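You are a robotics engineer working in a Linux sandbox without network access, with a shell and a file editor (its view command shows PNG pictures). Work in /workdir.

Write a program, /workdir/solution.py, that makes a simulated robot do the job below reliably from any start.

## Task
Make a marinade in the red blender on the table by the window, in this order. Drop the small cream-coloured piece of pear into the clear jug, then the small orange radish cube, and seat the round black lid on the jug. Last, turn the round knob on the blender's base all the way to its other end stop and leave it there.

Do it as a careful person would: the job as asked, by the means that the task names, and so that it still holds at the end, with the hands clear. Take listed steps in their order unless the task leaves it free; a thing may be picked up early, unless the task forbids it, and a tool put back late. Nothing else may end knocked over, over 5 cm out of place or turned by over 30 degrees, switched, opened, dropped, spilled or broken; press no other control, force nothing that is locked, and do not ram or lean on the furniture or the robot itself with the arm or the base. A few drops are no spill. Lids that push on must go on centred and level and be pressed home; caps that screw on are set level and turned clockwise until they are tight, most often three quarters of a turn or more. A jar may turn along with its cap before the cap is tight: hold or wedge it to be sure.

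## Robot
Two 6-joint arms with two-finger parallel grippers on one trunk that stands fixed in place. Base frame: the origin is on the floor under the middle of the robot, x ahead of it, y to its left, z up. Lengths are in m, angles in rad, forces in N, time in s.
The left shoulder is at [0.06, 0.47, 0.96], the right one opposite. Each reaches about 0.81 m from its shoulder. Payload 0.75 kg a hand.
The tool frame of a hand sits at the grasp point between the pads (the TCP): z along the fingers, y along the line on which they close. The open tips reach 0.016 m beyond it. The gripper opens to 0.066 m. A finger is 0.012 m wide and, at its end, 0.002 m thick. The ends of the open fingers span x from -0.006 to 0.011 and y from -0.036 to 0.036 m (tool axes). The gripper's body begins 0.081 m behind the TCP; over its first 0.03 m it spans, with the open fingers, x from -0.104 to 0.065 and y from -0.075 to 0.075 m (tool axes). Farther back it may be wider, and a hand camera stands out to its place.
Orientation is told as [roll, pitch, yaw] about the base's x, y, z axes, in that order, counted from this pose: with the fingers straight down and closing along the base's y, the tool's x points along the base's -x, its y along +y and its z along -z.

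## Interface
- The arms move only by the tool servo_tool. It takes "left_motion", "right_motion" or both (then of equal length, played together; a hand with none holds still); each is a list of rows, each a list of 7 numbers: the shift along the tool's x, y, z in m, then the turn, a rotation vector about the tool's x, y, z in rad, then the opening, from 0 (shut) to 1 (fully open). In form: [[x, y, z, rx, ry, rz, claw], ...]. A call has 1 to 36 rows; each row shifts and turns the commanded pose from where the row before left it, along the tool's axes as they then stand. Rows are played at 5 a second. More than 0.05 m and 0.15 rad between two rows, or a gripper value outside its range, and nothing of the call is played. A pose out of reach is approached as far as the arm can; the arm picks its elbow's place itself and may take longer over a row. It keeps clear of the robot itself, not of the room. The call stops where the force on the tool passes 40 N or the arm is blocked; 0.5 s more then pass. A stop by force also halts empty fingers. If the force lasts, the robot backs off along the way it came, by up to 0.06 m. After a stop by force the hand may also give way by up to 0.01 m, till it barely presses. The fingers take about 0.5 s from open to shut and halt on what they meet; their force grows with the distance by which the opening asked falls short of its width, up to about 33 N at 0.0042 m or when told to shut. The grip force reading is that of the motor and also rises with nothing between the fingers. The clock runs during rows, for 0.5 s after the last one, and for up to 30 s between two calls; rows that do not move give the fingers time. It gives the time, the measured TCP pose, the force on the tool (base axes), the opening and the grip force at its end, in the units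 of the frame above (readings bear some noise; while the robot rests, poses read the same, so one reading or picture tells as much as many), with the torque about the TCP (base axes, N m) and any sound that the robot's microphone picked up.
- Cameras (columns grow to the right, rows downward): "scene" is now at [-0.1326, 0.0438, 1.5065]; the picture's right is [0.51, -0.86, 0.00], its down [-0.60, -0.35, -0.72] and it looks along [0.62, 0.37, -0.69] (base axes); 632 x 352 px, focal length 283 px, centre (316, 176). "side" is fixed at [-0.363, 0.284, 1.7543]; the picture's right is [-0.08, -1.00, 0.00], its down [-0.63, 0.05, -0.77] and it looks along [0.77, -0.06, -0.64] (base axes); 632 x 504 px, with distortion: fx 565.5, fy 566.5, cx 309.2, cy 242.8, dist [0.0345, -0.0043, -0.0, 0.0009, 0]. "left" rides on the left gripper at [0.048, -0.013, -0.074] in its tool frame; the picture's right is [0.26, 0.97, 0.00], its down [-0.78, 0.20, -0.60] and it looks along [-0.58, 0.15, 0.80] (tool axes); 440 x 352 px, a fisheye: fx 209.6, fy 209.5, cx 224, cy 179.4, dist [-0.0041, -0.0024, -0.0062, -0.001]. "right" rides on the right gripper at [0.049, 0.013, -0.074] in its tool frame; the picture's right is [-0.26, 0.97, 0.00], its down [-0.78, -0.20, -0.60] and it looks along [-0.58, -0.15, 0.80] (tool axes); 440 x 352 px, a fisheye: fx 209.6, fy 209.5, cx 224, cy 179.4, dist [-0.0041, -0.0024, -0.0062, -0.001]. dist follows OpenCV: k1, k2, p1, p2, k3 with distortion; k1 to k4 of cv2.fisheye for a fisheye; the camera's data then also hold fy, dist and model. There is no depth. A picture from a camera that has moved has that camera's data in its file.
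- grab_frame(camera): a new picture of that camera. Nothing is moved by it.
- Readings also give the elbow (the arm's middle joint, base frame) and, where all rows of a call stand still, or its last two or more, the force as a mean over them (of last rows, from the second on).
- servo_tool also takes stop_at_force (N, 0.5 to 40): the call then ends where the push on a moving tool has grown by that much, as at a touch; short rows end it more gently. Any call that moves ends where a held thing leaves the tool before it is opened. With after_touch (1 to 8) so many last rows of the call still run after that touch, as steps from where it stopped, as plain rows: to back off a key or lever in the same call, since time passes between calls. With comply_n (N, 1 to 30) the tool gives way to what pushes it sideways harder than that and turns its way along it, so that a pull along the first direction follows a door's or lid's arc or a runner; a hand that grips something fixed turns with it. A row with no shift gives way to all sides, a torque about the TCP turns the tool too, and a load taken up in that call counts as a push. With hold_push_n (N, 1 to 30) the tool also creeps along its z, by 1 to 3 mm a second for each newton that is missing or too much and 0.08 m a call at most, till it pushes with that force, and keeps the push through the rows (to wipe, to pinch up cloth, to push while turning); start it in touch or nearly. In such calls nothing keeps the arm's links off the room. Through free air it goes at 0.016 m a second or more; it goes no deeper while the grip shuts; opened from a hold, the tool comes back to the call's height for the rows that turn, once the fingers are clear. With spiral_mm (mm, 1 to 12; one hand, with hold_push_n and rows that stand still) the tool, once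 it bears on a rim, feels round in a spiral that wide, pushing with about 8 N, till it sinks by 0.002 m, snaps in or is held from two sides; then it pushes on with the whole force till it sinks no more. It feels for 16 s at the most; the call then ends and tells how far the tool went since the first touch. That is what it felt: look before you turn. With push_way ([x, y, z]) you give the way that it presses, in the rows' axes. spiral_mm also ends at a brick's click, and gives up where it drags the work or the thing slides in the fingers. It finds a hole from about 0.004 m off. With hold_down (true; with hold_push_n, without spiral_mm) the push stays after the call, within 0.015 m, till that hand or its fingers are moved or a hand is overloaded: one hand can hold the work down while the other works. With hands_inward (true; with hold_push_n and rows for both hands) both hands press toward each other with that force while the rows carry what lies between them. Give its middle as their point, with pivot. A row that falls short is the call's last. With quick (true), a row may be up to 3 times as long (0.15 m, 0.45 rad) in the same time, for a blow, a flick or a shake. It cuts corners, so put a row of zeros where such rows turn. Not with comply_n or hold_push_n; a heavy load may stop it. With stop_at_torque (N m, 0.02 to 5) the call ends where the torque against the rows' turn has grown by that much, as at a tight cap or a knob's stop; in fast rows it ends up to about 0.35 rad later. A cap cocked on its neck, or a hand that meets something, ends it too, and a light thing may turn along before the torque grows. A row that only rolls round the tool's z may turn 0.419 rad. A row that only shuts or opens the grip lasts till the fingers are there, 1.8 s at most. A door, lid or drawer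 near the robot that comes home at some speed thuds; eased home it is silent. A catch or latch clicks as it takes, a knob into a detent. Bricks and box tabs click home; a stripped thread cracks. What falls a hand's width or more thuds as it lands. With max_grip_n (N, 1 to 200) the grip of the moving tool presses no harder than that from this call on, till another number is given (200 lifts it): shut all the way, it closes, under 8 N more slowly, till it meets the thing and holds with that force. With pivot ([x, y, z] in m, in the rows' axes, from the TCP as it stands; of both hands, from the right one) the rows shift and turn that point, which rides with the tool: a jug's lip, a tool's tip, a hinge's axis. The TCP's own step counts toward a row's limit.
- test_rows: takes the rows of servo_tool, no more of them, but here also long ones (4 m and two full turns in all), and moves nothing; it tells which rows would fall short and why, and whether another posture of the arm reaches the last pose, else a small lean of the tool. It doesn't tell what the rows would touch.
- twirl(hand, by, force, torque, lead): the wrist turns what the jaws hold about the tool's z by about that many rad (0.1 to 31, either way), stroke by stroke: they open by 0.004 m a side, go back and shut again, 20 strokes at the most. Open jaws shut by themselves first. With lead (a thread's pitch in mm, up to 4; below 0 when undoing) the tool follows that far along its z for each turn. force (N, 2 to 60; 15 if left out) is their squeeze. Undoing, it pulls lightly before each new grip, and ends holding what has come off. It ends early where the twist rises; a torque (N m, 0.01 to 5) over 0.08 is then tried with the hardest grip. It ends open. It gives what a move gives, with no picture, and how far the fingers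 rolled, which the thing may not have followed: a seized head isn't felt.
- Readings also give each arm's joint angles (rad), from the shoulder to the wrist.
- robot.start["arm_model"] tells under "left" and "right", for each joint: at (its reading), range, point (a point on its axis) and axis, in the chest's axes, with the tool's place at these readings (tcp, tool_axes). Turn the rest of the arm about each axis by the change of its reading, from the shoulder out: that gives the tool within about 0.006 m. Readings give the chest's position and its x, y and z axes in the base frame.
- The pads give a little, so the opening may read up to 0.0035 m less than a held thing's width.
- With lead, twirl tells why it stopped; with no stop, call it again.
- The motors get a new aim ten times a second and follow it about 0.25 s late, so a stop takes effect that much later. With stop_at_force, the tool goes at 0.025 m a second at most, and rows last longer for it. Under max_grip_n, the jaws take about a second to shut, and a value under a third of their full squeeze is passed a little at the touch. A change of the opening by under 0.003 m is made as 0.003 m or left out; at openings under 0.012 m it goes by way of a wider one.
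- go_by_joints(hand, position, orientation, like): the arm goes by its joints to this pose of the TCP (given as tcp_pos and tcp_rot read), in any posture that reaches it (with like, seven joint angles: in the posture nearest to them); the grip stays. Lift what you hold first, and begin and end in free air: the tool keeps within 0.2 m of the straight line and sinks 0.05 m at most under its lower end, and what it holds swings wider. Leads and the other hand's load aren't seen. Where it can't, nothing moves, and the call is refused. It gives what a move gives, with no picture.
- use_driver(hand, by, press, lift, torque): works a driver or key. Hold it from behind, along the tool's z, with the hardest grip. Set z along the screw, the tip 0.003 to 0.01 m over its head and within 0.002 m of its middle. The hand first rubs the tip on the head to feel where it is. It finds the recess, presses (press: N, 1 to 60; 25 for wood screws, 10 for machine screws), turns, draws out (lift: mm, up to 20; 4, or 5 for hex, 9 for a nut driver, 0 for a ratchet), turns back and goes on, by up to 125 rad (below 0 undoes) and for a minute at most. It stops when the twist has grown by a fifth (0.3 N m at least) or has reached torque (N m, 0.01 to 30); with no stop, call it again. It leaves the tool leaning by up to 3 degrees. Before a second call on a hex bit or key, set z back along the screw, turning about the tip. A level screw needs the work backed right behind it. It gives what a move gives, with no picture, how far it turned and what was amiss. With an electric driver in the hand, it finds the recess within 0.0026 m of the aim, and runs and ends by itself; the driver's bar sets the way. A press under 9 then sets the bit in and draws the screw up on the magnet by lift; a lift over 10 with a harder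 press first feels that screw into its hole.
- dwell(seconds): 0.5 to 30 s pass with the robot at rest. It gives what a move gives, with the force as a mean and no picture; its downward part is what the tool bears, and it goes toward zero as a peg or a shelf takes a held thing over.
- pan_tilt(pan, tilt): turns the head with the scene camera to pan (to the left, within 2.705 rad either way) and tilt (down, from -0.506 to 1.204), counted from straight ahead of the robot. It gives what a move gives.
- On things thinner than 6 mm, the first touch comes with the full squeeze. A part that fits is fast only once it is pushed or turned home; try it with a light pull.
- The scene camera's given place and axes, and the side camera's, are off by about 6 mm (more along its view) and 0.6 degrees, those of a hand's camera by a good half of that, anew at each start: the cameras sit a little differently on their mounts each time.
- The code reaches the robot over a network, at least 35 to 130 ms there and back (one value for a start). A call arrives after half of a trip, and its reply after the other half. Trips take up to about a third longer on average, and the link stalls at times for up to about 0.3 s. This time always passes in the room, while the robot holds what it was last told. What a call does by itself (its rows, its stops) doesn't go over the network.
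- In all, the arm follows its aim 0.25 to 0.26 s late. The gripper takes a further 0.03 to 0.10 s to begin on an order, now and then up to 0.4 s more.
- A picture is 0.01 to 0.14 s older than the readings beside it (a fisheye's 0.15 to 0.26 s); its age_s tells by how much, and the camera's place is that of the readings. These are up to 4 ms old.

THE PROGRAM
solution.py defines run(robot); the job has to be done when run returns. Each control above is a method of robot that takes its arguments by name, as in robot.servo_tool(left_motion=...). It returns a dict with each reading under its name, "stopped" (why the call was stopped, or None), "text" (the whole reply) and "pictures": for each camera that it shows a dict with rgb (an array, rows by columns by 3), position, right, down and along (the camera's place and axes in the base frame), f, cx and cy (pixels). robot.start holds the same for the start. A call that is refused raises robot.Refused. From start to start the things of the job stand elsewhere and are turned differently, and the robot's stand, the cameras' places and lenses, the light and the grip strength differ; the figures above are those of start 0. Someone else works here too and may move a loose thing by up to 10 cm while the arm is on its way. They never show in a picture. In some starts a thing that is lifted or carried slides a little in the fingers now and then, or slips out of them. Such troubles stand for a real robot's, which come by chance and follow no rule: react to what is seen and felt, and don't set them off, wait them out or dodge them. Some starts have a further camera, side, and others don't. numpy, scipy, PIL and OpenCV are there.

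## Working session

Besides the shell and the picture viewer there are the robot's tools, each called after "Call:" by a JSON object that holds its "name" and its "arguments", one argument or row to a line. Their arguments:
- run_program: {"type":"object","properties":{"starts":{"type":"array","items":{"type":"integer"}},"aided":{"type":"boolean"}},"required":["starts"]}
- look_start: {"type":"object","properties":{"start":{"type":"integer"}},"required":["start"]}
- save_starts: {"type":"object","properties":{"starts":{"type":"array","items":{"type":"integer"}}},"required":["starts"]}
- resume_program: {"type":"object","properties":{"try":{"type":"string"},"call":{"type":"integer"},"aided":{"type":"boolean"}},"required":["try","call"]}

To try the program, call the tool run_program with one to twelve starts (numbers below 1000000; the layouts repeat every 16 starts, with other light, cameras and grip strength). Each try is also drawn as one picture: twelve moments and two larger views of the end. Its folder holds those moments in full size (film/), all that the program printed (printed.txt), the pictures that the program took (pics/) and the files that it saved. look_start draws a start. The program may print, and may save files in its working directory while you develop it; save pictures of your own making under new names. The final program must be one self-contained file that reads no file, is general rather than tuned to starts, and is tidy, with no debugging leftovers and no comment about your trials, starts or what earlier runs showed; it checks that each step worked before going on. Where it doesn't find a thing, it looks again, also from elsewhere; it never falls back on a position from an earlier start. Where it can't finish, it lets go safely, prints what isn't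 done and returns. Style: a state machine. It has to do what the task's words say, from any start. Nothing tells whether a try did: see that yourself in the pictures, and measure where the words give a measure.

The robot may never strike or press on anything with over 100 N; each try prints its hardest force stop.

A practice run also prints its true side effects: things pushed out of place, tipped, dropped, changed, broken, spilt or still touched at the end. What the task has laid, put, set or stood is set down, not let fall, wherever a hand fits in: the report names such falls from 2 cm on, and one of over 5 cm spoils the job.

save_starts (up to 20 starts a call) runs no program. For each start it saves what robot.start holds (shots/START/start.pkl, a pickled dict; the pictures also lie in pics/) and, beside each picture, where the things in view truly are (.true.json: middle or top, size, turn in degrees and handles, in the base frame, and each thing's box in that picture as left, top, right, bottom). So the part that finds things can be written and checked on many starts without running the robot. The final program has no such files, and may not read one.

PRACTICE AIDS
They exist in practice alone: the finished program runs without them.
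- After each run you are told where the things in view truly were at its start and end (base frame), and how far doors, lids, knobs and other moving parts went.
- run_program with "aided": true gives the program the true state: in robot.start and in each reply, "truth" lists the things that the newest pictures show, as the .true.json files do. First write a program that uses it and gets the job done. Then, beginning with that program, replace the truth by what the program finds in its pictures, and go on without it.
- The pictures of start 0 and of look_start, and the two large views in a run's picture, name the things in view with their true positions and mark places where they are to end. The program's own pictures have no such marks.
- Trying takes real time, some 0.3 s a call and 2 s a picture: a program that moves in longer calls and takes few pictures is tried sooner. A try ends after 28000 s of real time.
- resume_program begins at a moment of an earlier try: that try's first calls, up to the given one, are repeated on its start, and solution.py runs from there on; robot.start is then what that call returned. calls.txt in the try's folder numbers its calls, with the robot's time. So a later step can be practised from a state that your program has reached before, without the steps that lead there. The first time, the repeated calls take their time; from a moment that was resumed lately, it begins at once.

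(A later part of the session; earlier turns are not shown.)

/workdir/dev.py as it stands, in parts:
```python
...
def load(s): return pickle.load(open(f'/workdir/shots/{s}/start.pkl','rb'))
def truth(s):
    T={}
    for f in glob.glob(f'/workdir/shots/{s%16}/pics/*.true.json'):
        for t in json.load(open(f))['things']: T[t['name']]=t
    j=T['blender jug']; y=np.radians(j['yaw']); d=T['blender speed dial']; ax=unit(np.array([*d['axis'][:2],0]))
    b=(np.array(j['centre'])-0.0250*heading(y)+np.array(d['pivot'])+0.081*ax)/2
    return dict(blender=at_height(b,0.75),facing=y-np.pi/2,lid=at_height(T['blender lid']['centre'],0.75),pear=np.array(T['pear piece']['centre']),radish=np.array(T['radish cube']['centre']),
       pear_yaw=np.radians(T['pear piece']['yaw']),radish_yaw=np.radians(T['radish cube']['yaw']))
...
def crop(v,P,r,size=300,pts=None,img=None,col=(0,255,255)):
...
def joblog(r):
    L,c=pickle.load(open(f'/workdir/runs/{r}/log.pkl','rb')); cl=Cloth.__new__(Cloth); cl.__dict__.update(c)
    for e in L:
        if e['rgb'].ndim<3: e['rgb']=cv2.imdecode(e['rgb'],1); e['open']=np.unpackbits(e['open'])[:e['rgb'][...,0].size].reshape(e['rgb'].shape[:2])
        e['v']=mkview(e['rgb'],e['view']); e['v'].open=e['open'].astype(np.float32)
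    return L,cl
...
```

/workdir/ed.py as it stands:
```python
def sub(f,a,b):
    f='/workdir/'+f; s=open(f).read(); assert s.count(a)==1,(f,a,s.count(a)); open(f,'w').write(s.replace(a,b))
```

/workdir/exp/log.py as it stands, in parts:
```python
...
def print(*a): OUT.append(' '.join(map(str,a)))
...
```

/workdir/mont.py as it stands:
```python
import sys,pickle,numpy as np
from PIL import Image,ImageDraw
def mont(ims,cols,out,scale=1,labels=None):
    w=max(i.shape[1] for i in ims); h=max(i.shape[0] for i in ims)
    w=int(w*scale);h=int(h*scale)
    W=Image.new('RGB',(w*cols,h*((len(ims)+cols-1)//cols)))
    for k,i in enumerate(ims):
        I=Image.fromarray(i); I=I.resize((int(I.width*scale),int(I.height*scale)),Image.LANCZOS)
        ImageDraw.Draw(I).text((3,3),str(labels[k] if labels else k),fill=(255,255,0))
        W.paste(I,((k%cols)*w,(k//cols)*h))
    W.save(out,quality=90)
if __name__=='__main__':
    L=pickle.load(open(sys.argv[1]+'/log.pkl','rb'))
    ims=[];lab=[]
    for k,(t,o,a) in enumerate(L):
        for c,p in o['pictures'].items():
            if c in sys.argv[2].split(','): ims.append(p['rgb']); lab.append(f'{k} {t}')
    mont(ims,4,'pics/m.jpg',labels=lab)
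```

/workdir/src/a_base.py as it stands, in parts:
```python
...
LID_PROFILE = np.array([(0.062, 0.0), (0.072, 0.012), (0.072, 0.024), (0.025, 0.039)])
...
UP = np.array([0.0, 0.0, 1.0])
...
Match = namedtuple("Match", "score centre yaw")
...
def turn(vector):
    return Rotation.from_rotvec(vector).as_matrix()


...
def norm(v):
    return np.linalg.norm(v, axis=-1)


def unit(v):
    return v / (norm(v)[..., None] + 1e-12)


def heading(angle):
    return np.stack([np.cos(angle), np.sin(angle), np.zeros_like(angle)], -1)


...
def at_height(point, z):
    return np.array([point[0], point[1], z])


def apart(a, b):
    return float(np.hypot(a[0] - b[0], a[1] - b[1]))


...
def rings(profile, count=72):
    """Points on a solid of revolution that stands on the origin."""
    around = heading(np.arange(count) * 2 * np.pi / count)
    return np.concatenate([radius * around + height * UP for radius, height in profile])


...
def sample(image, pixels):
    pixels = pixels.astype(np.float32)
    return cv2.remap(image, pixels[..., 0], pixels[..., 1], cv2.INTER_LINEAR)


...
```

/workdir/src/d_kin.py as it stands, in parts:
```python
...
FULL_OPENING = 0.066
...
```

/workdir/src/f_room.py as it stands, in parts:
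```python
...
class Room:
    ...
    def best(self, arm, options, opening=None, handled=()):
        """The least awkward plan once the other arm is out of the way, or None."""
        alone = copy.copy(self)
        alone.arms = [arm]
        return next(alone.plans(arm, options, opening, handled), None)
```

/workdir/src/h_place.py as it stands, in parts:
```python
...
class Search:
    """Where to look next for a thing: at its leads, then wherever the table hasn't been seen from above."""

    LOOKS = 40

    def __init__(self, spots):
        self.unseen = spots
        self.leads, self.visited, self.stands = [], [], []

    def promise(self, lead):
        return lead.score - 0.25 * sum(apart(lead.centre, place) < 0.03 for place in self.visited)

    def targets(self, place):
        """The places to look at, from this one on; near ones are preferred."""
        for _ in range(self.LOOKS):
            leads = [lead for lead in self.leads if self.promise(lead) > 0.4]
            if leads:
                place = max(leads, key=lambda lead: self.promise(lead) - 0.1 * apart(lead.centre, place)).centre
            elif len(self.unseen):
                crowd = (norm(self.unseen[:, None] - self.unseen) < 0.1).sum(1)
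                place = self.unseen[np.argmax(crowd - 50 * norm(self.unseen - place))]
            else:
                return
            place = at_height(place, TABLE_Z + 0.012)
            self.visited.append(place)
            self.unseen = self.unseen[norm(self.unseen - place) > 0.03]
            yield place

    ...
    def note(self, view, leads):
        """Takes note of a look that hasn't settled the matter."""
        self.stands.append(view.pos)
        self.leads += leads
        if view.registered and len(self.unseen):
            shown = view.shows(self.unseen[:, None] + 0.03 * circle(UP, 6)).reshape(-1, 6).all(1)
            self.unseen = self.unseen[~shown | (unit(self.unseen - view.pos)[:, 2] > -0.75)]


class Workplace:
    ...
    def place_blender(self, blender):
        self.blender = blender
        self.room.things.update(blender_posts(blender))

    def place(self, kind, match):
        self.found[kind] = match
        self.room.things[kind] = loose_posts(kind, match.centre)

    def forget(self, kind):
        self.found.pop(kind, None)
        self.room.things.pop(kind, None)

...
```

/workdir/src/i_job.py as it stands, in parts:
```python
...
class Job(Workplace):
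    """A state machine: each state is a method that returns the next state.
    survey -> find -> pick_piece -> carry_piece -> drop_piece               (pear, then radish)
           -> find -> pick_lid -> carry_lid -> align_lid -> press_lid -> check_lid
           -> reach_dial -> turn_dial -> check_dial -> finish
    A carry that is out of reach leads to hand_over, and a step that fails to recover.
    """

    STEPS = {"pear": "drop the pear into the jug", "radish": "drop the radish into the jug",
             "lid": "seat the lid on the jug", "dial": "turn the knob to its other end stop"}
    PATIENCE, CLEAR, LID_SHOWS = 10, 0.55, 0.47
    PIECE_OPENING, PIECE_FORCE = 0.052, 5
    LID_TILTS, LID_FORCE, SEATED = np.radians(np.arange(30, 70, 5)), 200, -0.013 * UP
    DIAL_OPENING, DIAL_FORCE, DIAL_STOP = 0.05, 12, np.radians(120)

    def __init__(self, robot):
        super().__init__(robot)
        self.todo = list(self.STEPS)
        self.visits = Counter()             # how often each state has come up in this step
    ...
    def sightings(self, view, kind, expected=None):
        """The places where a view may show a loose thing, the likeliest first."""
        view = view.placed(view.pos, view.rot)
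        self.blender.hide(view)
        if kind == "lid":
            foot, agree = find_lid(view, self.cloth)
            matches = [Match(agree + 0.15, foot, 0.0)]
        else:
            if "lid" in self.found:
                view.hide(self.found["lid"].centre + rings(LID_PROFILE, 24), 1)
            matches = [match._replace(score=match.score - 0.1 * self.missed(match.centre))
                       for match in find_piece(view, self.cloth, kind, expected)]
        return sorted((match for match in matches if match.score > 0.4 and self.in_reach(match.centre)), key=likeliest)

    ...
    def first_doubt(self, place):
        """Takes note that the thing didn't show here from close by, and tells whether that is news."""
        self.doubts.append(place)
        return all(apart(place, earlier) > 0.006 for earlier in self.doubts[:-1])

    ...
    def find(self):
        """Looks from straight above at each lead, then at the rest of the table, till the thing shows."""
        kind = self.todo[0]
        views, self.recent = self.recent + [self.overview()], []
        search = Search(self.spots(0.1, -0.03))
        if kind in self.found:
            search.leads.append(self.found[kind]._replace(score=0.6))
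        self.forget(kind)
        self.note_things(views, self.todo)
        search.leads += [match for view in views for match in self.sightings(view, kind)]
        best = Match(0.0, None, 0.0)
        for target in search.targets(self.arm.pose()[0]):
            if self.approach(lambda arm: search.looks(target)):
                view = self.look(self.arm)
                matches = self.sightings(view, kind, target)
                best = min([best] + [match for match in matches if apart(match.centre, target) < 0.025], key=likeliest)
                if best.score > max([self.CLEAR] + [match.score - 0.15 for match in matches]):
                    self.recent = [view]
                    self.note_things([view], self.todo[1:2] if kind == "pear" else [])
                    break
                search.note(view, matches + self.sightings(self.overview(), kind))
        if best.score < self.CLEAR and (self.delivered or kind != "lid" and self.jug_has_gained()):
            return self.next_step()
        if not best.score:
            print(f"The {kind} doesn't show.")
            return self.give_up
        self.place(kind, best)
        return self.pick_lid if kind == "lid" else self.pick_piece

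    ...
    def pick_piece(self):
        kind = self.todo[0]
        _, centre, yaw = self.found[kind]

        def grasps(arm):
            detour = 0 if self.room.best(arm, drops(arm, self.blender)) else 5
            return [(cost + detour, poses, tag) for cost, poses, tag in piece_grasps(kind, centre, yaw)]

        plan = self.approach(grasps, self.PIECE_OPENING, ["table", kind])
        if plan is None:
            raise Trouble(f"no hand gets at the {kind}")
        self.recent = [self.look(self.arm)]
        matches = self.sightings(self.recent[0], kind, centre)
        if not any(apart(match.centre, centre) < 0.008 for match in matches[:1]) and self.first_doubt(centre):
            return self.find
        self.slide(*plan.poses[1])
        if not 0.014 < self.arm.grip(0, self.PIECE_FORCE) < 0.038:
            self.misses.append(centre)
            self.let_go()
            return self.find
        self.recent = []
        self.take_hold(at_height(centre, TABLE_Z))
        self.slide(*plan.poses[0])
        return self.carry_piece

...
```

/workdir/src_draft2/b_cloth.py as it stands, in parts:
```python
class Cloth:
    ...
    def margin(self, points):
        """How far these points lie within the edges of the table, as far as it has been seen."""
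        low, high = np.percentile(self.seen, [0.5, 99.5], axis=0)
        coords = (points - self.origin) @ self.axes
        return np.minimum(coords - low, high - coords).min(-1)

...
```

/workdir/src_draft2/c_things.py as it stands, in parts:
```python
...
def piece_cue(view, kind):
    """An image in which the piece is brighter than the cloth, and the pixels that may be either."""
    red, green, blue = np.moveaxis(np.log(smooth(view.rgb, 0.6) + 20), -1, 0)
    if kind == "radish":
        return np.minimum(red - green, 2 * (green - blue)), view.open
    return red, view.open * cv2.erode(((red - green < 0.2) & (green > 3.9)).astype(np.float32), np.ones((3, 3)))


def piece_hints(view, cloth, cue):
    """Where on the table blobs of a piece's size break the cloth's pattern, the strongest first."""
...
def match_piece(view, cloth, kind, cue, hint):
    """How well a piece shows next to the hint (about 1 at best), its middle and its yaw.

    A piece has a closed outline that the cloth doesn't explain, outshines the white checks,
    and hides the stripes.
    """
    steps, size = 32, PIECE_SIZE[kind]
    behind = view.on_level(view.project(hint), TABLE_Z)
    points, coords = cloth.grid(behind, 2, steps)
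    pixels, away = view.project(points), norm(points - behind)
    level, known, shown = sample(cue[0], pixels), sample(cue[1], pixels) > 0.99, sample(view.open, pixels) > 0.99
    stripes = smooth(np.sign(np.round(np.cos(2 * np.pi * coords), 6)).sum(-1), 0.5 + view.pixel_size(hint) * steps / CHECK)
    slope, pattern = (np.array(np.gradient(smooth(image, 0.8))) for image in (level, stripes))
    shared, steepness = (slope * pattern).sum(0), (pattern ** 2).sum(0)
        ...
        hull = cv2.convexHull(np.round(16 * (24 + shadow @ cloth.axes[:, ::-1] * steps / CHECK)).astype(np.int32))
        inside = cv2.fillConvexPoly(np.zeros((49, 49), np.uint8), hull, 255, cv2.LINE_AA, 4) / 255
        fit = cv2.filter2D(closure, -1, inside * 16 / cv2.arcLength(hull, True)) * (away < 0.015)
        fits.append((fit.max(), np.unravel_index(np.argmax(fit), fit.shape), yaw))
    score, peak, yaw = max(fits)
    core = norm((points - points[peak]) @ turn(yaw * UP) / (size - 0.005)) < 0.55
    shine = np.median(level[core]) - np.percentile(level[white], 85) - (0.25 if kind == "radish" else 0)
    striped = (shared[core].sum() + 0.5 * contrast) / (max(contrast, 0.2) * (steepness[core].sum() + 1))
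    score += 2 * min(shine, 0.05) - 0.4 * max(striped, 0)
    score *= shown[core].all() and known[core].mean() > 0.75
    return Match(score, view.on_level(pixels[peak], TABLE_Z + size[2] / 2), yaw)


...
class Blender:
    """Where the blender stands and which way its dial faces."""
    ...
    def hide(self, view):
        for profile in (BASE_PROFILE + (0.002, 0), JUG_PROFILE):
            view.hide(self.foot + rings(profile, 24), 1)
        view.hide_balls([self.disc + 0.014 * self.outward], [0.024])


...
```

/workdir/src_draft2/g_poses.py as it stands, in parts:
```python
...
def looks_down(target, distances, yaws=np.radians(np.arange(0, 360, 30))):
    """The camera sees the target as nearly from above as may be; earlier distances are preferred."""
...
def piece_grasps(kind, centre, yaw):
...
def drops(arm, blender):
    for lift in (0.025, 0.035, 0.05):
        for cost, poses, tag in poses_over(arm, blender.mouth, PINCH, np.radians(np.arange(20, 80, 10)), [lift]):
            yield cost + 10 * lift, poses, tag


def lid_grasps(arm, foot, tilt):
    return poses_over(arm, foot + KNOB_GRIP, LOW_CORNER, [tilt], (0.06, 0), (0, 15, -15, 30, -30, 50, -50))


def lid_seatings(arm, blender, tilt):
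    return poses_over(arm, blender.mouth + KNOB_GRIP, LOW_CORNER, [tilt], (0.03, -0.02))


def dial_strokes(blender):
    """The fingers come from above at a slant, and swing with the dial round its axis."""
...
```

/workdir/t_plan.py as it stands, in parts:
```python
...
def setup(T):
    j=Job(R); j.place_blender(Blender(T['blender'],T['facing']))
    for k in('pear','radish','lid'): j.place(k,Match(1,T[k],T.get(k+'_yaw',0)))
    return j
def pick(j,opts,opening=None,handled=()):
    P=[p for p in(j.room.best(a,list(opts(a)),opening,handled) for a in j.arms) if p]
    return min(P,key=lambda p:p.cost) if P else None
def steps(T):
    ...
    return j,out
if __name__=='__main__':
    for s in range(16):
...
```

View /workdir/pics/m.jpg

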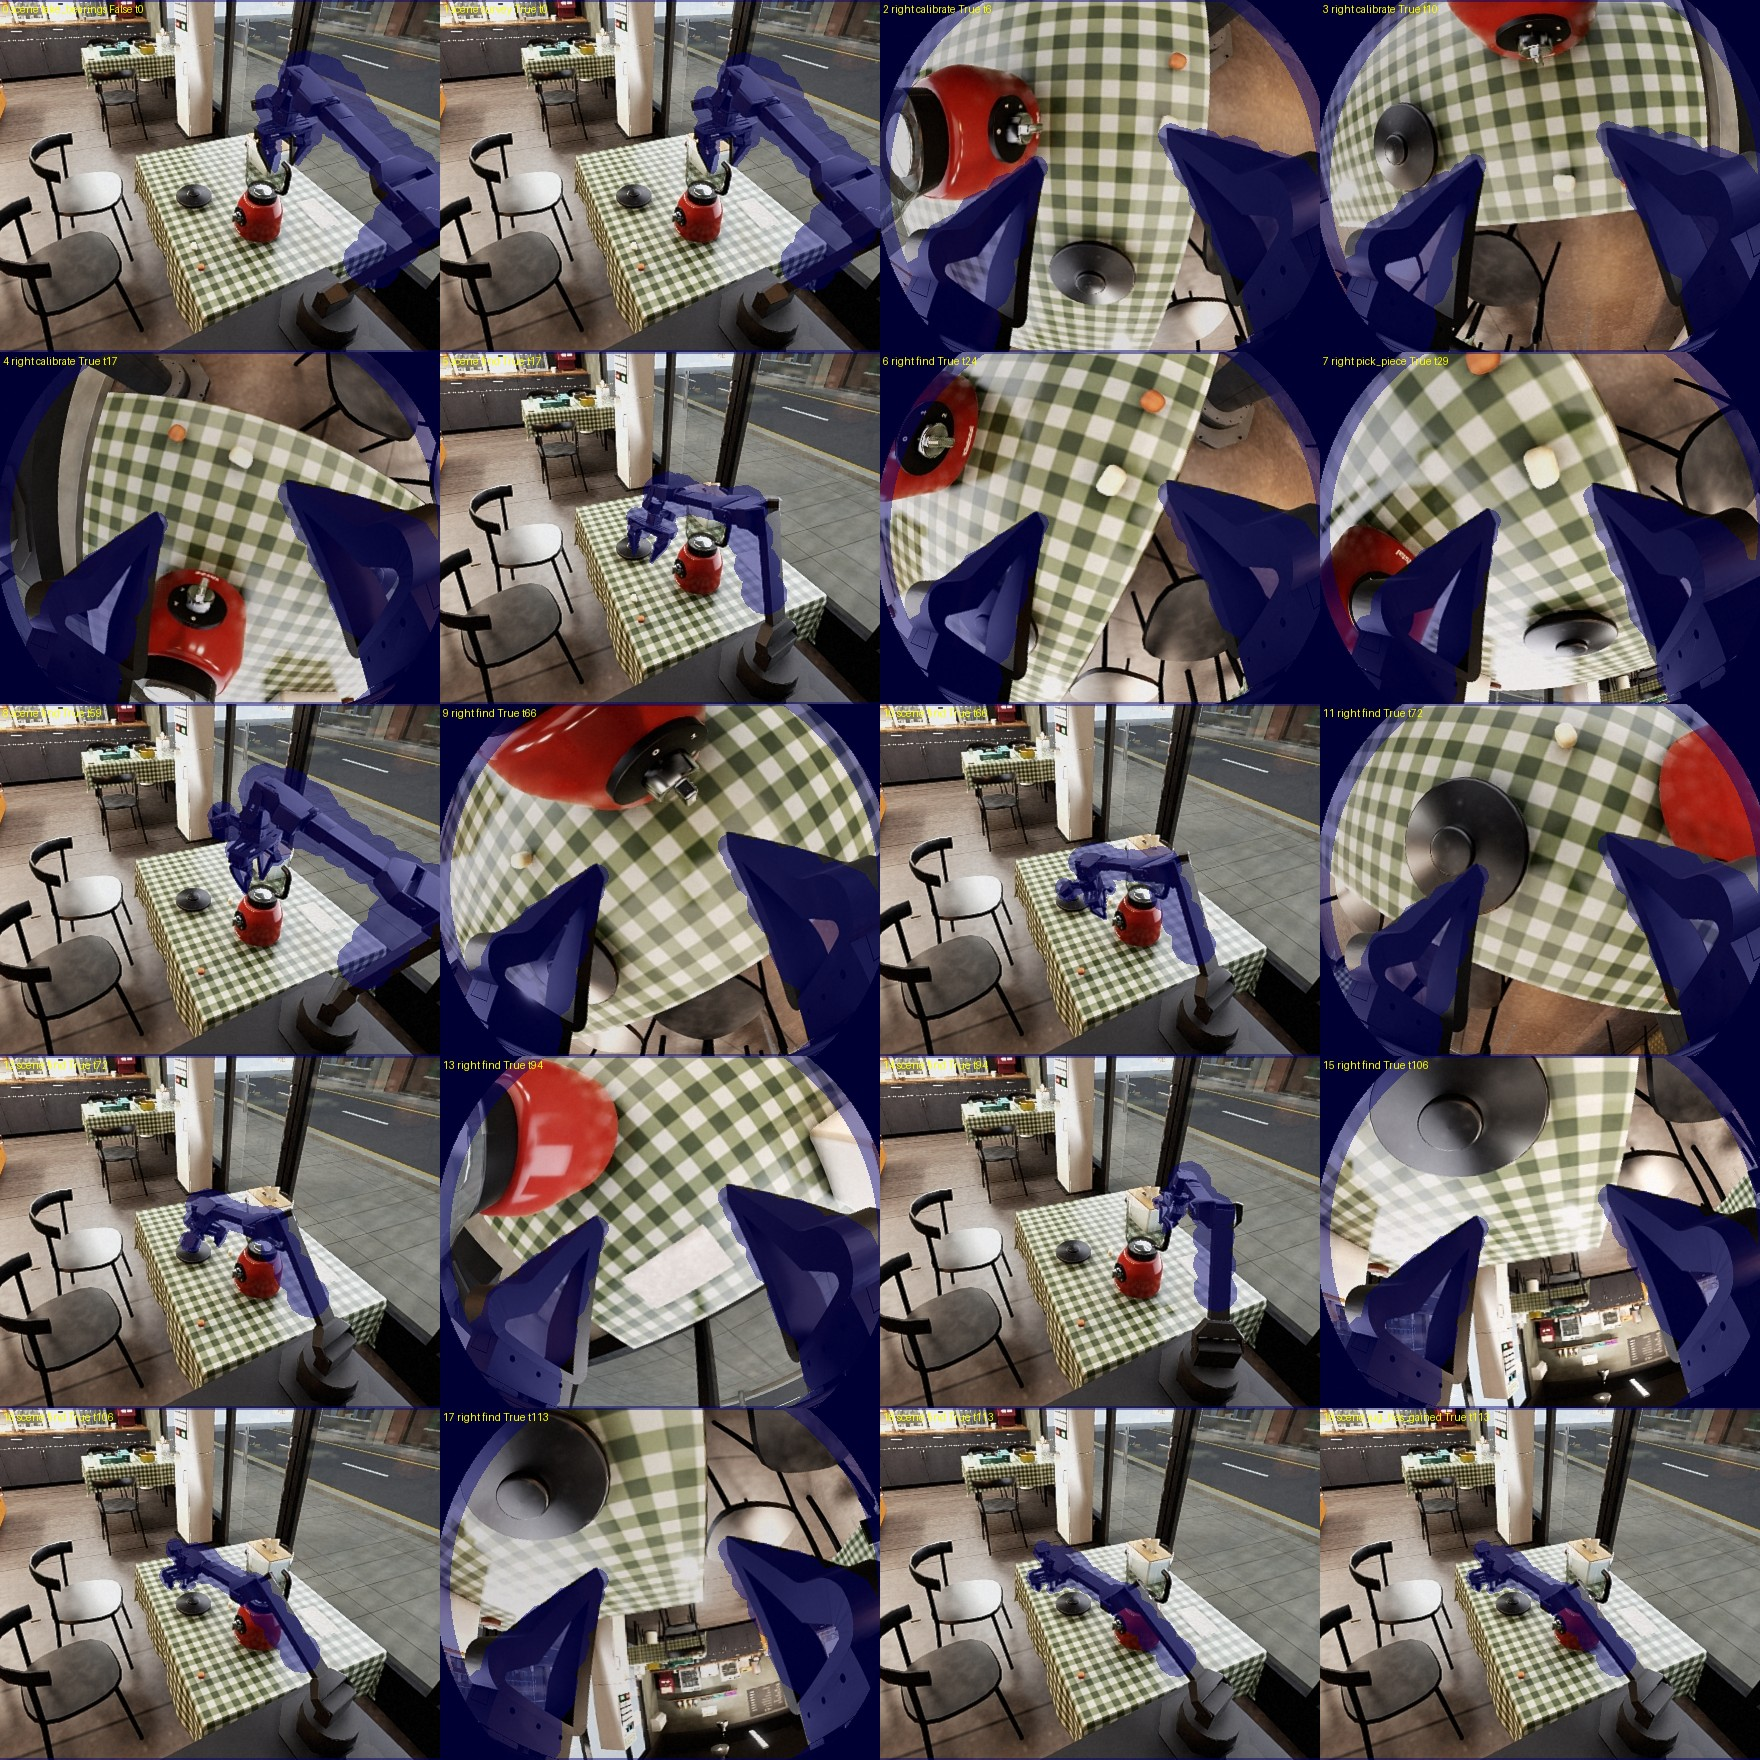

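```bash
cd /workdir && cat > t_w.py <<'EOF'
from dev import *
src=open('src/c_things.py').read().replace("    score += 2 * min(shine","    DBG.append((round(score,2),round(float(shine),2),round(float(striped),2),bool(shown[core].all()),round(known[core].mean(),2)))\n    score += 2 * min(shine"); DBG=[]; exec(src)
def ex(run,k,kind,P):
    L,cl=joblog(run); v=L[k]['v']; Blender(*L[k]['blender']).hide(v); cue=piece_cue(v,kind)
    H=piece_hints(v,cl,cue); r=[i for i,h in enumerate(H) if apart(h,P)<0.025]
    DBG.clear(); m=match_piece(v,cl,kind,cue,H[r[0]] if r else P)
    print(run,k,'hint rank',r,'angle %.0f'%np.degrees(np.arccos(-unit(P-v.pos)[2])),'score %.2f'%m.score,m.centre,DBG); return crop(v,m.centre,0.06)
if __name__=='__main__':
    P=np.array([0.655,-0.57,0.762])
    mont([ex('026_start15',9,'pear',P),ex('026_start15',11,'pear',P),ex('026_start15',10,'pear',P),ex('019_start14',14,'radish',np.array([0.364,0.025,0.76]))],4,'pics/m.jpg')
EOF
python3 t_w.py; grep -h -A1 "^pick_piece" runs/020_*/log.txt runs/022_*/log.txt runs/026_*/log.txt | grep see | sed 's/ at .*\] \[(/ /; s/,.*//; s/ at .*/ 0/' | sort -k2,2 -k3,3n | awk '{a[$2]=a[$2]" "$3} END{for(k in a) print k,a[k]}'
```

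```text
026_start15 9 hint rank [0] angle 46 score 0.00 [ 0.6572 -0.5637  0.759 ] [(np.float32(0.52), -0.07, -0.19, True, np.float64(0.73))]
026_start15 11 hint rank [2] angle 25 score 0.28 [ 0.6475 -0.5679  0.759 ] [(np.float32(0.54), 0.03, 0.79, True, np.float64(1.0))]
026_start15 10 hint rank [] angle 51 score 0.19 [ 0.6581 -0.5671  0.759 ] [(np.float32(0.36), -0.09, -0.07, True, np.float64(1.0))]
019_start14 14 hint rank [0] angle 47 score 0.30 [0.3541 0.0269 0.76  ] [(np.float32(0.79), 0.53, 1.48, True, np.float64(1.0))]
radish  0 0 0 0 0.65 0.72 0.79 0.79 0.87 0.87 0.92 0.93 0.94 0.96 1.0 1.01 1.02 1.02 1.02 1.03 1.03 1.05 1.06 1.07 1.08 1.08 1.08 1.09 1.09 1.1 1.11 1.11 1.12 1.12
pear  0 0 0.41 0.56 0.69 0.7 0.73 0.75 0.76 0.85 0.86 0.88 0.89 0.9 0.94 0.96 0.96 0.96 0.97 0.97 0.99 1.01 1.02 1.02 1.02 1.03 1.03 1.03 1.04 1.04 1.04 1.04 1.06 1.07 1.08
```

View /workdir/pics/m.jpg

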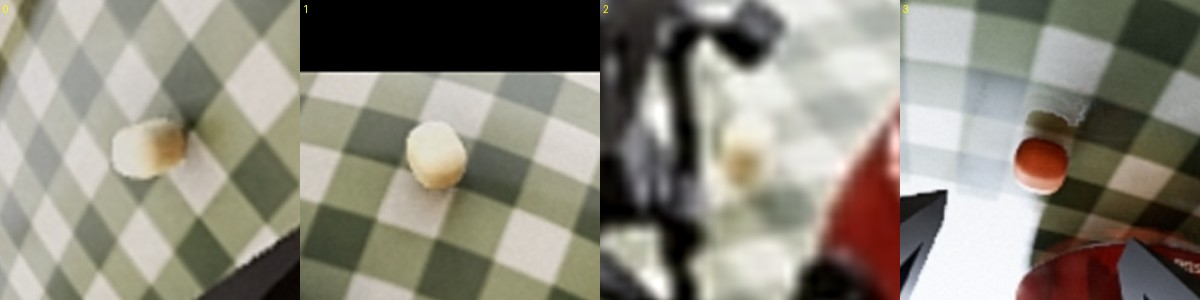

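```bash
cd /workdir && cat > t_x.py <<'EOF'
from dev import *
import os
from multiprocessing import Pool
src=open('src/c_things.py').read().replace("    score += 2 * min(shine","""    lg=np.log(sample(view.rgb,pixels)+20); ye=lg[...,0]-lg[...,2]; rg=lg[...,0]-lg[...,1]
    DBG.append((score,shine,striped,shown[core].all(),known[core].mean(),np.median(ye[core])-np.median(ye[white]),np.median(rg[core])-np.median(rg[white]),np.percentile(level[core],80)-np.percentile(level[white],85),contrast))
    score += 2 * min(shine"""); DBG=[]; exec(src)
def one(d):
    cv2.setNumThreads(1); L,cl=joblog(os.path.basename(d)); out=[]; T={}; n=int(d.split('start')[1]); T0=truth(n); T={'pear':T0['pear'],'radish':T0['radish'],'lid':T0['lid']}
    for k,e in enumerate(L):
        G={t['name']:t for t in e['truth'] or []}
        for a,b in(('pear','pear piece'),('radish','radish cube'),('lid','blender lid')):
            if b in G: T[a]=np.array(G[b]['centre'])
        if not e['v'].registered or not e['v'].fisheye and 'find' not in e['stack'] or e['step'] not in(['pear'],['radish']) and 'find' not in e['stack']: continue
        v=e['v']; b=Blender(*e['blender']); b.hide(v)
        if 'lid' in e['found']: v.hide(e['found']['lid'][1]+rings(LID_PROFILE,24),1)
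        for kind in('pear','radish'):
            cue=piece_cue(v,kind)
            for r,h in enumerate(piece_hints(v,cl,cue)[:10]):
                DBG.clear(); m=match_piece(v,cl,kind,cue,h)
                if DBG and cl.margin(m.centre)>-0.04 and (m.centre-b.foot)@heading(b.facing)>-0.15:
                    out.append(dict(run=d[5:],k=k,kind=kind,rank=r,true=apart(m.centre,T[kind])<0.022 and T[kind][2]<0.78,score=m.score,f=np.array(DBG[0],float),hand=v.fisheye,angle=np.degrees(np.arccos(-unit(m.centre-v.pos)[2])),dist=norm(m.centre-v.pos),crop=crop(v,m.centre,0.04,80)))
    return out
if __name__=='__main__':
    pickle.dump(sum(Pool(2).map(one,sorted(glob.glob('runs/019_*')+glob.glob('runs/026_*'))),[]),open('cand.pkl','wb'))
EOF
time python3 t_x.py; cat > t_y.py <<'EOF'
from dev import *
C=pickle.load(open('cand.pkl','rb'))
for kind in('pear','radish'):
    for name,sel in(('hand<30',lambda c:c['hand'] and c['angle']<30),('hand>30',lambda c:c['hand'] and c['angle']>=30),('scene',lambda c:not c['hand'])):
        A=[c for c in C if c['kind']==kind and sel(c) and c['f'][3]]; t=np.array([c['score'] for c in A if c['true']]); f=np.array([c['score'] for c in A if not c['true']])
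        print(kind,name,'true',len(t),np.sort(t)[:8].round(2),'false',len(f),np.sort(f)[-6:].round(2),'>.2:',(f>0.2).sum(),'>.3:',(f>0.3).sum())
    A=[c for c in C if c['kind']==kind and c['hand'] and c['f'][3]]
    F=np.array([c['f'] for c in A]); y=np.array([c['true'] for c in A])
    for i,nm in enumerate('closure shine striped shown known yellow rg shine80 contrast'.split()):
        print('   ',nm,'true',np.percentile(F[y,i],[0,2,10,50,90,98,100]).round(2),'false(closure>.45)',np.percentile(F[~y&(F[:,0]>0.45),i],[0,2,10,50,90,98,100]).round(2))
EOF
python3 t_y.py
```

```text
pear hand<30 true 95 [-0.53  0.28  0.59  0.62  0.63  0.66  0.67  0.67] false 966 [0.23 0.25 0.25 0.26 0.27 0.33] >.2: 11 >.3: 1
pear hand>30 true 8 [-0.08  0.    0.51  0.59  0.68  0.83  0.84  1.01] false 1309 [0.43 0.43 0.45 0.46 0.47 0.74] >.2: 112 >.3: 47
pear scene true 19 [-0.11  0.    0.02  0.16  0.22  0.24  0.29  0.3 ] false 1264 [0.51 0.52 0.61 0.62 0.64 0.81] >.2: 356 >.3: 157
    closure true [0.37 0.54 0.72 0.85 0.95 1.   1.01] false(closure>.45) [0.45 0.45 0.46 0.52 0.62 0.69 0.85]
    shine true [-0.33 -0.1  -0.    0.08  0.15  0.2   0.28] false(closure>.45) [-1.   -0.61 -0.44 -0.26 -0.1  -0.01  0.07]
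    striped true [-0.38 -0.29 -0.18  0.03  0.21  0.6   1.15] false(closure>.45) [-0.64 -0.01  0.25  0.66  0.89  1.16  1.36]
    shown true [1. 1. 1. 1. 1. 1. 1.] false(closure>.45) [1. 1. 1. 1. 1. 1. 1.]
    known true [0.73 0.94 1.   1.   1.   1.   1.  ] false(closure>.45) [0.06 0.59 1.   1.   1.   1.   1.  ]
    yellow true [-0.06 -0.05 -0.02  0.05  0.11  0.17  0.2 ] false(closure>.45) [-0.17 -0.07 -0.01  0.11  0.18  0.31  0.85]
    rg true [-0.06 -0.05 -0.02  0.01  0.03  0.05  0.05] false(closure>.45) [-0.16 -0.09 -0.05 -0.02  0.01  0.12  0.47]
    shine80 true [-0.19 -0.04  0.    0.09  0.16  0.25  0.3 ] false(closure>.45) [-0.81 -0.45 -0.29 -0.11 -0.    0.03  0.18]
    contrast true [0.17 0.17 0.23 0.28 0.32 0.33 0.34] false(closure>.45) [0.03 0.09 0.15 0.24 0.3  0.34 0.36]
radish hand<30 true 61 [0.03 0.68 0.77 0.78 0.79 0.86 0.88 0.91] false 386 [0.15 0.16 0.17 0.18 0.19 0.19] >.2: 0 >.3: 0
radish hand>30 true 39 [0.3  0.78 0.86 0.87 0.88 0.9  0.91 0.93] false 429 [0.32 0.34 0.37 0.39 0.42 0.5 ] >.2: 13 >.3: 7
radish scene true 58 [0.44 0.45 0.47 0.47 0.65 0.67 0.67 0.7 ] false 524 [0.09 0.1  0.11 0.14 0.19 0.24] >.2: 1 >.3: 0
    closure true [0.67 0.74 0.85 0.98 1.01 1.02 1.03] false(closure>.45) [0.45 0.45 0.46 0.5  0.64 0.67 0.7 ]
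    shine true [-0.08 -0.03  0.12  0.23  0.34  0.49  0.53] false(closure>.45) [-0.42 -0.39 -0.3  -0.24 -0.16 -0.11 -0.09]
    striped true [-0.72 -0.44 -0.36 -0.1   0.25  0.52  2.15] false(closure>.45) [-0.38 -0.34 -0.1  -0.    0.08  0.15  0.44]
    shown true [1. 1. 1. 1. 1. 1. 1.] false(closure>.45) [1. 1. 1. 1. 1. 1. 1.]
    known true [1. 1. 1. 1. 1. 1. 1.] false(closure>.45) [1. 1. 1. 1. 1. 1. 1.]
    yellow true [0.68 0.75 0.79 0.91 1.1  1.32 1.51] false(closure>.45) [-0.01  0.02  0.05  0.12  0.38  0.49  0.5 ]
    rg true [0.31 0.34 0.39 0.49 0.61 0.8  0.93] false(closure>.45) [-0.03 -0.01  0.01  0.05  0.17  0.24  0.27]
    shine80 true [0.35 0.41 0.46 0.6  0.75 0.83 0.85] false(closure>.45) [-0.16 -0.12 -0.03  0.02  0.11  0.16  0.18]
    contrast true [0.01 0.01 0.02 0.02 0.03 0.04 0.04] false(closure>.45) [0.   0.01 0.01 0.02 0.03 0.04 0.04]
real	1m38.233s
user	2m51.792s
sys	0m1.293s
```

```bash
cd /workdir && python3 - <<'EOF'
from dev import *
C=pickle.load(open('cand.pkl','rb'))
A=[c for c in C if c['kind']=='pear' and c['hand'] and c['f'][3]]
S=sorted([c for c in A if c['true']],key=lambda c:c['score'])[:8]+sorted([c for c in A if not c['true']],key=lambda c:-c['score'])[:8]
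R=[c for c in C if c['kind']=='radish' and c['f'][3]]
for c in R: c['score']=c['f'][0]+2*min(c['f'][1],0.05)
S+=sorted([c for c in R if c['true'] and c['hand']],key=lambda c:c['score'])[:3]+sorted([c for c in R if not c['true']],key=lambda c:-c['score'])[:5]
mont([cv2.resize(c['crop'],(160,160)) for c in S],8,'pics/m.jpg',labels=['%s %d %.2f %.0f'%(c['run'][1:3]+'_'+c['run'][9:],c['k'],c['score'],c['angle']) for c in S])
for c in S[:4]: print(c['f'].round(2))
EOF
```

```text
[ 0.37 -0.33  0.61  1.    1.    0.09 -0.02 -0.19  0.23]
[ 0.8  -0.21  1.15  1.    1.    0.18  0.03 -0.04  0.17]
[ 0.52 -0.07 -0.19  1.    0.73  0.2   0.05  0.01  0.18]
[ 0.54  0.03  0.78  1.    1.    0.04 -0.01  0.04  0.29]
```

View /workdir/pics/m.jpg

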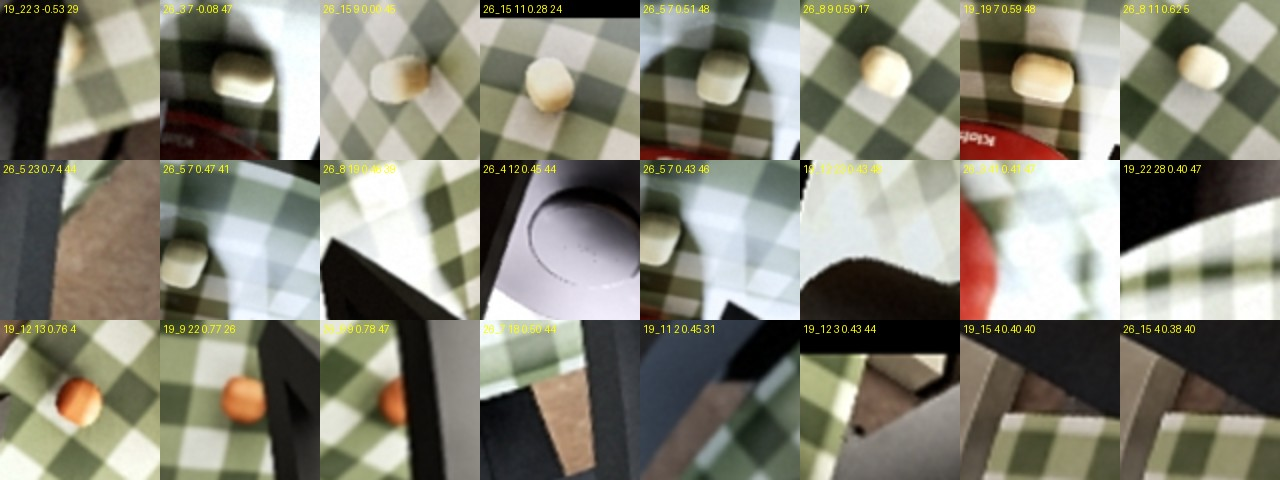

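```bash
cd /workdir && python3 - <<'EOF'
from ed import sub
sub('src/c_things.py','''    score += 2 * min(shine, 0.05) - 0.4 * max(striped, 0)
''','''    score += 2 * min(shine, 0.05) - (0.4 * max(striped, 0) if kind == "pear" else 0)
''')
sub('src/c_things.py','''    A piece has a closed outline that the cloth doesn't explain, outshines the white checks,
    and hides the stripes.
''','''    A piece has a closed outline that the cloth doesn't explain, and outshines the white checks.
    The pear, which is nearly as white as they are, also has to hide the stripes.
''')
sub('src/h_place.py','''if self.promise(lead) > 0.4]''','''if self.promise(lead) > (self.FAIR if len(self.unseen) else self.FAINT)]''')
sub('src/h_place.py','''    """Where to look next for a thing: at its leads, then wherever the table hasn't been seen from above."""

    LOOKS = 40
''','''    """Where to look next for a thing: at fair leads, wherever the table hasn't been seen from above, then at faint leads."""

    LOOKS = 40
    FAINT, FAIR, CLEAR = 0.22, 0.4, 0.55
''')
sub('src/h_place.py','[:, 2] > -0.75)]','[:, 2] > -0.8)]')
s=open('src/i_job.py').read()
s=s.replace('self.CLEAR','Search.CLEAR').replace('PATIENCE, CLEAR, LID_SHOWS = 10, 0.55, 0.47','PATIENCE, LID_SHOWS = 10, 0.47').replace('if match.score > 0.4 and self.in_reach','if match.score > Search.FAINT and self.in_reach').replace('        if not best.score:','        if best.score < Search.FAIR:')
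s=s.replace('''        if not any(apart(match.centre, centre) < 0.008 for match in matches[:1]) and self.first_doubt(centre):
''','''        there = matches and matches[0].score > Search.FAIR and apart(matches[0].centre, centre) < 0.008
        if not there and self.first_doubt(centre):
''')
open('src/i_job.py','w').write(s)
EOF
grep -h "see lid" runs/019_*/log.txt runs/02[026]_*/log.txt | sed 's/.*\] \[(//; s/,.*//' | grep -v see | sort -n | tr '\n' ' '
cat > t_syn.py <<'EOF'
from t_plan import *
from multiprocessing import Pool
TT=[truth(s) for s in range(16)]
def rel(T,k): return turn(-T['facing']*UP)@(T[k]-T['blender'])
def make(n):
    r=np.random.default_rng(n)
    while 1:
        B=TT[r.choice([*range(16),6,12,15,6,12,15])]; T=dict(blender=B['blender']+r.normal(0,1,3)*(0.025,0.08,0),facing=B['facing']+r.normal(0,0.1))
        for k in('pear','radish','lid'):
            d=rel(TT[r.integers(16)],k)+r.normal(0,0.015,3)*(1,1,0)+(r.random()<0.25)*r.uniform(0.05,0.1)*heading(r.uniform(0,7))
            T[k]=T['blender']+turn(T['facing']*UP)@d; T[k+'_yaw']=r.uniform(0,3.14)
        b=T['blender']; dial=b+0.1*heading(T['facing'])
        if b[0]>0.42 and min(apart(T[k],b) for k in('pear','radish'))>0.125 and min(apart(T[k],dial) for k in('pear','radish'))>0.033 and apart(T['pear'],T['radish'])>0.045 and apart(T['lid'],b)>0.18 and min(apart(T[k],T['lid']) for k in('pear','radish'))>0.11 and min(T[k][0] for k in('pear','radish','lid'))>0.255: return T
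def one(n):
    T=make(n); j,o=steps(T); return n,T,[k for k,p in o.items() if not p]
if __name__=='__main__':
    R_=Pool(2).map(one,range(int(sys.argv[1]))); print(Counter(k for _,_,f in R_ for k in f))
    for n,T,f in R_:
        if set(f)-{'seat'}: print(n,f,T['blender'][:2].round(2),'%.0f'%(np.degrees(T['facing'])%360),*[(T[k][:2].round(2).tolist(),rel(T,k)[:2].round(2).tolist()) for k in('pear','radish','lid') if k in f])
EOF
echo; OMP_NUM_THREADS=1 OPENBLAS_NUM_THREADS=1 timeout 560 python3 t_syn.py 200
```

```text
0.45 0.76 0.78 0.83 0.83 0.83 0.83 0.85 0.86 0.86 0.87 0.87 0.89 0.89 0.89 0.89 0.89 0.9 0.9 0.9 0.9 0.91 0.91 0.91 0.91 0.91 0.91 0.92 0.92 0.92 0.92 0.92 0.92 0.92 0.93 0.93 0.95 0.95 0.95 0.95 0.96 0.96 0.96 0.96 0.97 0.97 0.98 0.99 1.02 1.03 1.04 
Counter({'seat': 50, 'lid': 34, 'dropp': 4, 'pear': 1, 'dial': 1})
4 ['lid', 'seat'] [ 0.46 -0.44] 76 ([0.73, -0.43], [0.08, -0.26])
10 ['lid', 'seat'] [ 0.48 -0.52] 74 ([0.81, -0.51], [0.1, -0.31])
17 ['pear', 'dropp', 'seat'] [ 0.61 -0.17] 122 ([0.66, -0.03], [0.09, -0.12])
20 ['lid', 'seat'] [ 0.63 -0.01] 135 ([0.82, 0.22], [0.03, -0.3])
21 ['lid', 'seat'] [ 0.64 -0.27] 133 ([0.74, -0.02], [0.11, -0.25])
33 ['lid', 'seat'] [ 0.58 -0.08] 124 ([0.78, 0.12], [0.05, -0.27])
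40 ['lid', 'seat'] [ 0.64 -0.14] 134 ([0.73, 0.05], [0.06, -0.2])
54 ['lid', 'seat'] [ 0.59 -0.02] 130 ([0.78, 0.17], [0.02, -0.27])
73 ['lid', 'seat'] [ 0.48 -0.6 ] 87 ([0.81, -0.51], [0.11, -0.32])
78 ['lid', 'seat'] [ 0.61 -0.15] 137 ([0.74, 0.15], [0.11, -0.32])
82 ['lid', 'seat'] [ 0.49 -0.48] 82 ([0.78, -0.48], [0.05, -0.29])
83 ['lid', 'seat'] [ 0.59 -0.13] 127 ([0.82, 0.11], [0.04, -0.33])
84 ['lid', 'seat'] [ 0.48 -0.73] 87 ([0.83, -0.64], [0.11, -0.34])
86 ['lid', 'seat'] [ 0.45 -0.52] 80 ([0.81, -0.41], [0.17, -0.33])
88 ['lid', 'seat'] [ 0.59 -0.03] 131 ([0.74, 0.1], [-0.0, -0.21])
91 ['lid', 'seat'] [ 0.62 -0.23] 136 ([0.77, -0.07], [-0.0, -0.22])
93 ['lid', 'seat'] [ 0.44 -0.48] 88 ([0.65, -0.46], [0.02, -0.21])
96 ['lid', 'seat'] [ 0.5  -0.64] 83 ([0.69, -0.66], [0.01, -0.19])
100 ['dropp', 'seat'] [ 0.6  -0.06] 127
113 ['lid', 'seat'] [ 0.61 -0.13] 139 ([0.72, 0.09], [0.07, -0.23])
121 ['lid', 'seat', 'dial'] [ 0.62 -0.2 ] 130 ([0.81, 0.09], [0.1, -0.33])
130 ['lid', 'seat'] [ 0.48 -0.63] 85 ([0.83, -0.55], [0.11, -0.34])
136 ['lid', 'seat'] [ 0.42 -0.46] 90 ([0.61, -0.45], [0.01, -0.19])
139 ['lid', 'seat'] [ 0.62 -0.33] 130 ([0.77, -0.1], [0.08, -0.27])
144 ['lid', 'seat'] [ 0.58 -0.14] 134 ([0.75, 0.1], [0.06, -0.29])
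146 ['lid', 'seat'] [ 0.6  -0.15] 137 ([0.77, 0.09], [0.04, -0.3])
152 ['lid', 'seat'] [ 0.46 -0.64] 81 ([0.86, -0.54], [0.15, -0.38])
154 ['lid', 'seat'] [ 0.59 -0.11] 136 ([0.8, 0.08], [-0.02, -0.28])
158 ['lid', 'seat'] [ 0.59 -0.16] 141 ([0.73, 0.08], [0.05, -0.27])
161 ['lid', 'seat'] [ 0.49 -0.46] 78 ([0.68, -0.53], [-0.02, -0.2])
167 ['dropp', 'lid', 'seat'] [ 0.59 -0.06] 129 ([0.78, 0.19], [0.08, -0.31])
170 ['lid', 'seat'] [ 0.54 -0.15] 125 ([0.72, 0.05], [0.06, -0.27])
173 ['lid', 'seat'] [ 0.46 -0.55] 77 ([0.69, -0.61], [-0.01, -0.24])
175 ['lid', 'seat'] [ 0.6  -0.02] 147 ([0.75, 0.15], [-0.03, -0.23])
183 ['lid', 'seat'] [ 0.47 -0.49] 83 ([0.66, -0.52], [-0.01, -0.19])
185 ['dropp', 'lid', 'seat'] [ 0.6  -0.05] 127 ([0.77, 0.07], [0.0, -0.21])
```

```bash
cd /workdir && cat > t_map.py <<'EOF'
from t_plan import *
from multiprocessing import Pool
def cell(a):
    s,k,dx,dy=a; T=truth(s); T[k]=T[k]+(dx,dy,0); j=setup(T); b=j.blender
    if np.hypot(dx,dy)>0.103: return ' '
    if apart(T[k],b.foot)<(0.16 if k=='lid' else 0.105): return 'o'
    if k=='lid':
        j.forget('pear'); j.forget('radish')
        p=pick(j,lambda arm:[o for t in j.LID_TILTS for o in lid_grasps(arm,T['lid'],t)],FULL_OPENING,['lid'])
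    else:
        if apart(T[k],T['lid'])<0.09 or k=='pear' and apart(T[k],T['radish'])<0.035: return 'o'
        if k=='radish': j.forget('pear')
        p=pick(j,lambda a:piece_grasps(k,T[k],T[k+'_yaw']),0.052,['table',k])
    j.forget(k); l=pick(j,lambda a:looks_down(at_height(T[k],0.762),(0.2,0.25,0.16)))
    return '.' if p and l else 'L' if p else '#'
if __name__=='__main__':
    g=np.arange(-4,5)*0.025; maps=[]
    for a in sys.argv[1:]:
        s,k=a.split(':'); r=Pool(2).map(cell,[(int(s),k,-dx,-dy) for dx in g for dy in g]); maps.append([a.ljust(9)[:9]]+[''.join(r[9*i:9*i+9]) for i in range(9)])
    for row in zip(*maps): print('  '.join(row))
EOF
export OMP_NUM_THREADS=1 OPENBLAS_NUM_THREADS=1; time python3 t_map.py 6:lid 15:lid 12:lid 1:lid 14:lid 9:lid 5:lid 8:lid 2:lid; time python3 t_map.py 6:pear 6:radish 12:pear 12:radish 13:pear 14:radish 4:radish 3:pear 15:pear
```

```text
6:lid      15:lid     12:lid     1:lid      14:lid     9:lid      5:lid      8:lid      2:lid    
    #          #          .          .          .          .          .          .          .    
  ...##      .....      .....      .....      .....      .....      .....      .....      ....o  
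 ......#    .......    .......    .......    ......o    .......    .......    .......    .....oo 
 .......    .......    .......    .......    ......o    .......    .......    .......    .....oo 
.........  .........  .........  .........  .......oo  .........  .........  .........  ......ooo
 .......    .......    .......    .......    ......o    .......    .......    .......    .....oo 
 .......    .......    .......    .......    ......o    #####..    .......    .......    ......o 
  .....      .....      .....      .....      .....      #####      #####      .....      .....  
    .          .          .          .          .          #          #          .          .    
6:pear     6:radish   12:pear    12:radish  13:pear    14:radish  4:radish   3:pear     15:pear  
    .          #          o          .          o          o          o          o          .    
  oo.oo      o...o      .oooo      oo...      .oooo      ooo..      ooooo      .oooo      .....  
 .oo..oo    o....oo    .......    o......    ..ooooo    ooo....    .ooooo.    ..ooooo    ....... 
 .......    ......o    ......o    .......    ....ooo    oo.....    ...o...    .....o.    ....... 
.........  .......oo  ........o  .........  .........  .........  .........  .........  .........
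 .......    .......    .......    .......    .......    .......    .......    .......    ....... 
 .......    .......    .......    .......    .......    .......    .......    .......    ....... 
  .....      .....      #####      .....      .....      .....      .....      .....      .oo..  
    .          .          #          #          .          .          .          .          o    
real	0m10.199s
user	0m17.453s
sys	0m0.348s

real	0m21.988s
user	0m39.394s
sys	0m0.306s
```

```bash
cd /workdir && python3 - <<'EOF'
from ed import sub
sub('src/g_poses.py','(0, 15, -15, 30, -30, 50, -50))','(0, 15, -15, 30, -30, 50, -50, 70, -70))')
EOF
cat > t_map2.py <<'EOF'
from t_plan import *
from multiprocessing import Pool
def cell(a):
    x,y,f=a; j=Job(R); b=Blender((x,y),np.radians(f)); j.place_blender(b)
    d=pick(j,lambda a:drops(a,b),0.025); s=pick(j,lambda a:[o for t in j.LID_TILTS for o in lid_seatings(a,b,t)],0.05,['lid','jug'])
    j.place('lid',Match(1,b.mouth-0.013*UP,0)); k=pick(j,lambda a:dial_strokes(b),0.05,['dial','base'])
    return ('.' if d else 'D')+('.' if s else 'S')+('.' if k else 'K')
if __name__=='__main__':
    Y=[-0.15,-0.05,0,0.05,0.1,0.2,0.3,0.4,0.47,0.55,0.65]; print('    ',Y)
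    for x in(0.66,0.64,0.62,0.60,0.58,0.5,0.45,0.43,0.41,0.39):
        print(x,*[' '.join(Pool(2).map(cell,[(x,y,f) for y in Y]))+' |' for f in(172,188)])
EOF
export OMP_NUM_THREADS=1 OPENBLAS_NUM_THREADS=1; python3 t_map2.py
```

```text
     [-0.15, -0.05, 0, 0.05, 0.1, 0.2, 0.3, 0.4, 0.47, 0.55, 0.65]
0.66 ... .S. DS. .S. ... ... ... ... ... ... ... | ... .S. DS. .S. ... ... ... ... ... ... ... |
0.64 ... .S. .S. .S. ... ... ... ... ... ... ... | ... .S. .S. .S. ... ... ... ... ... ... ... |
0.62 ... ... .S. ... ... ... ... ... ... ... ... | ... ... .S. ... ... ... ... ... ... ... ... |
0.6 ... ... .S. ... ... ... ... ... ... ... ... | ... ... .S. ... ... ... ... ... ... ... ... |
0.58 ... ... ... ... ... ... ... ... ... ... ... | ... ... ... ... ... ... ... ... ... ... ... |
0.5 ... ... ... ... ... ... ... ... ... ... ... | ... ... ... ... ... ... ... ... ... ... ... |
0.45 ... ... ... ... ... ... ... ... ... ... ... | ... ... ... ... ... ... ... ... ... ... ... |
0.43 ... ... ... ... ... ... ... ... ... ... ... | ... ... ... ... ... ... ... ... ... ... ... |
0.41 ... ... ... ... ... ... ... ..K ... ... ... | ... ... ... ... ... ... ... ... ... ..K ... |
0.39 ... ... ... ... ... ... ... ..K ..K ... ... | ... ... ... ... ... ... ... ... ..K ..K ... |
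```

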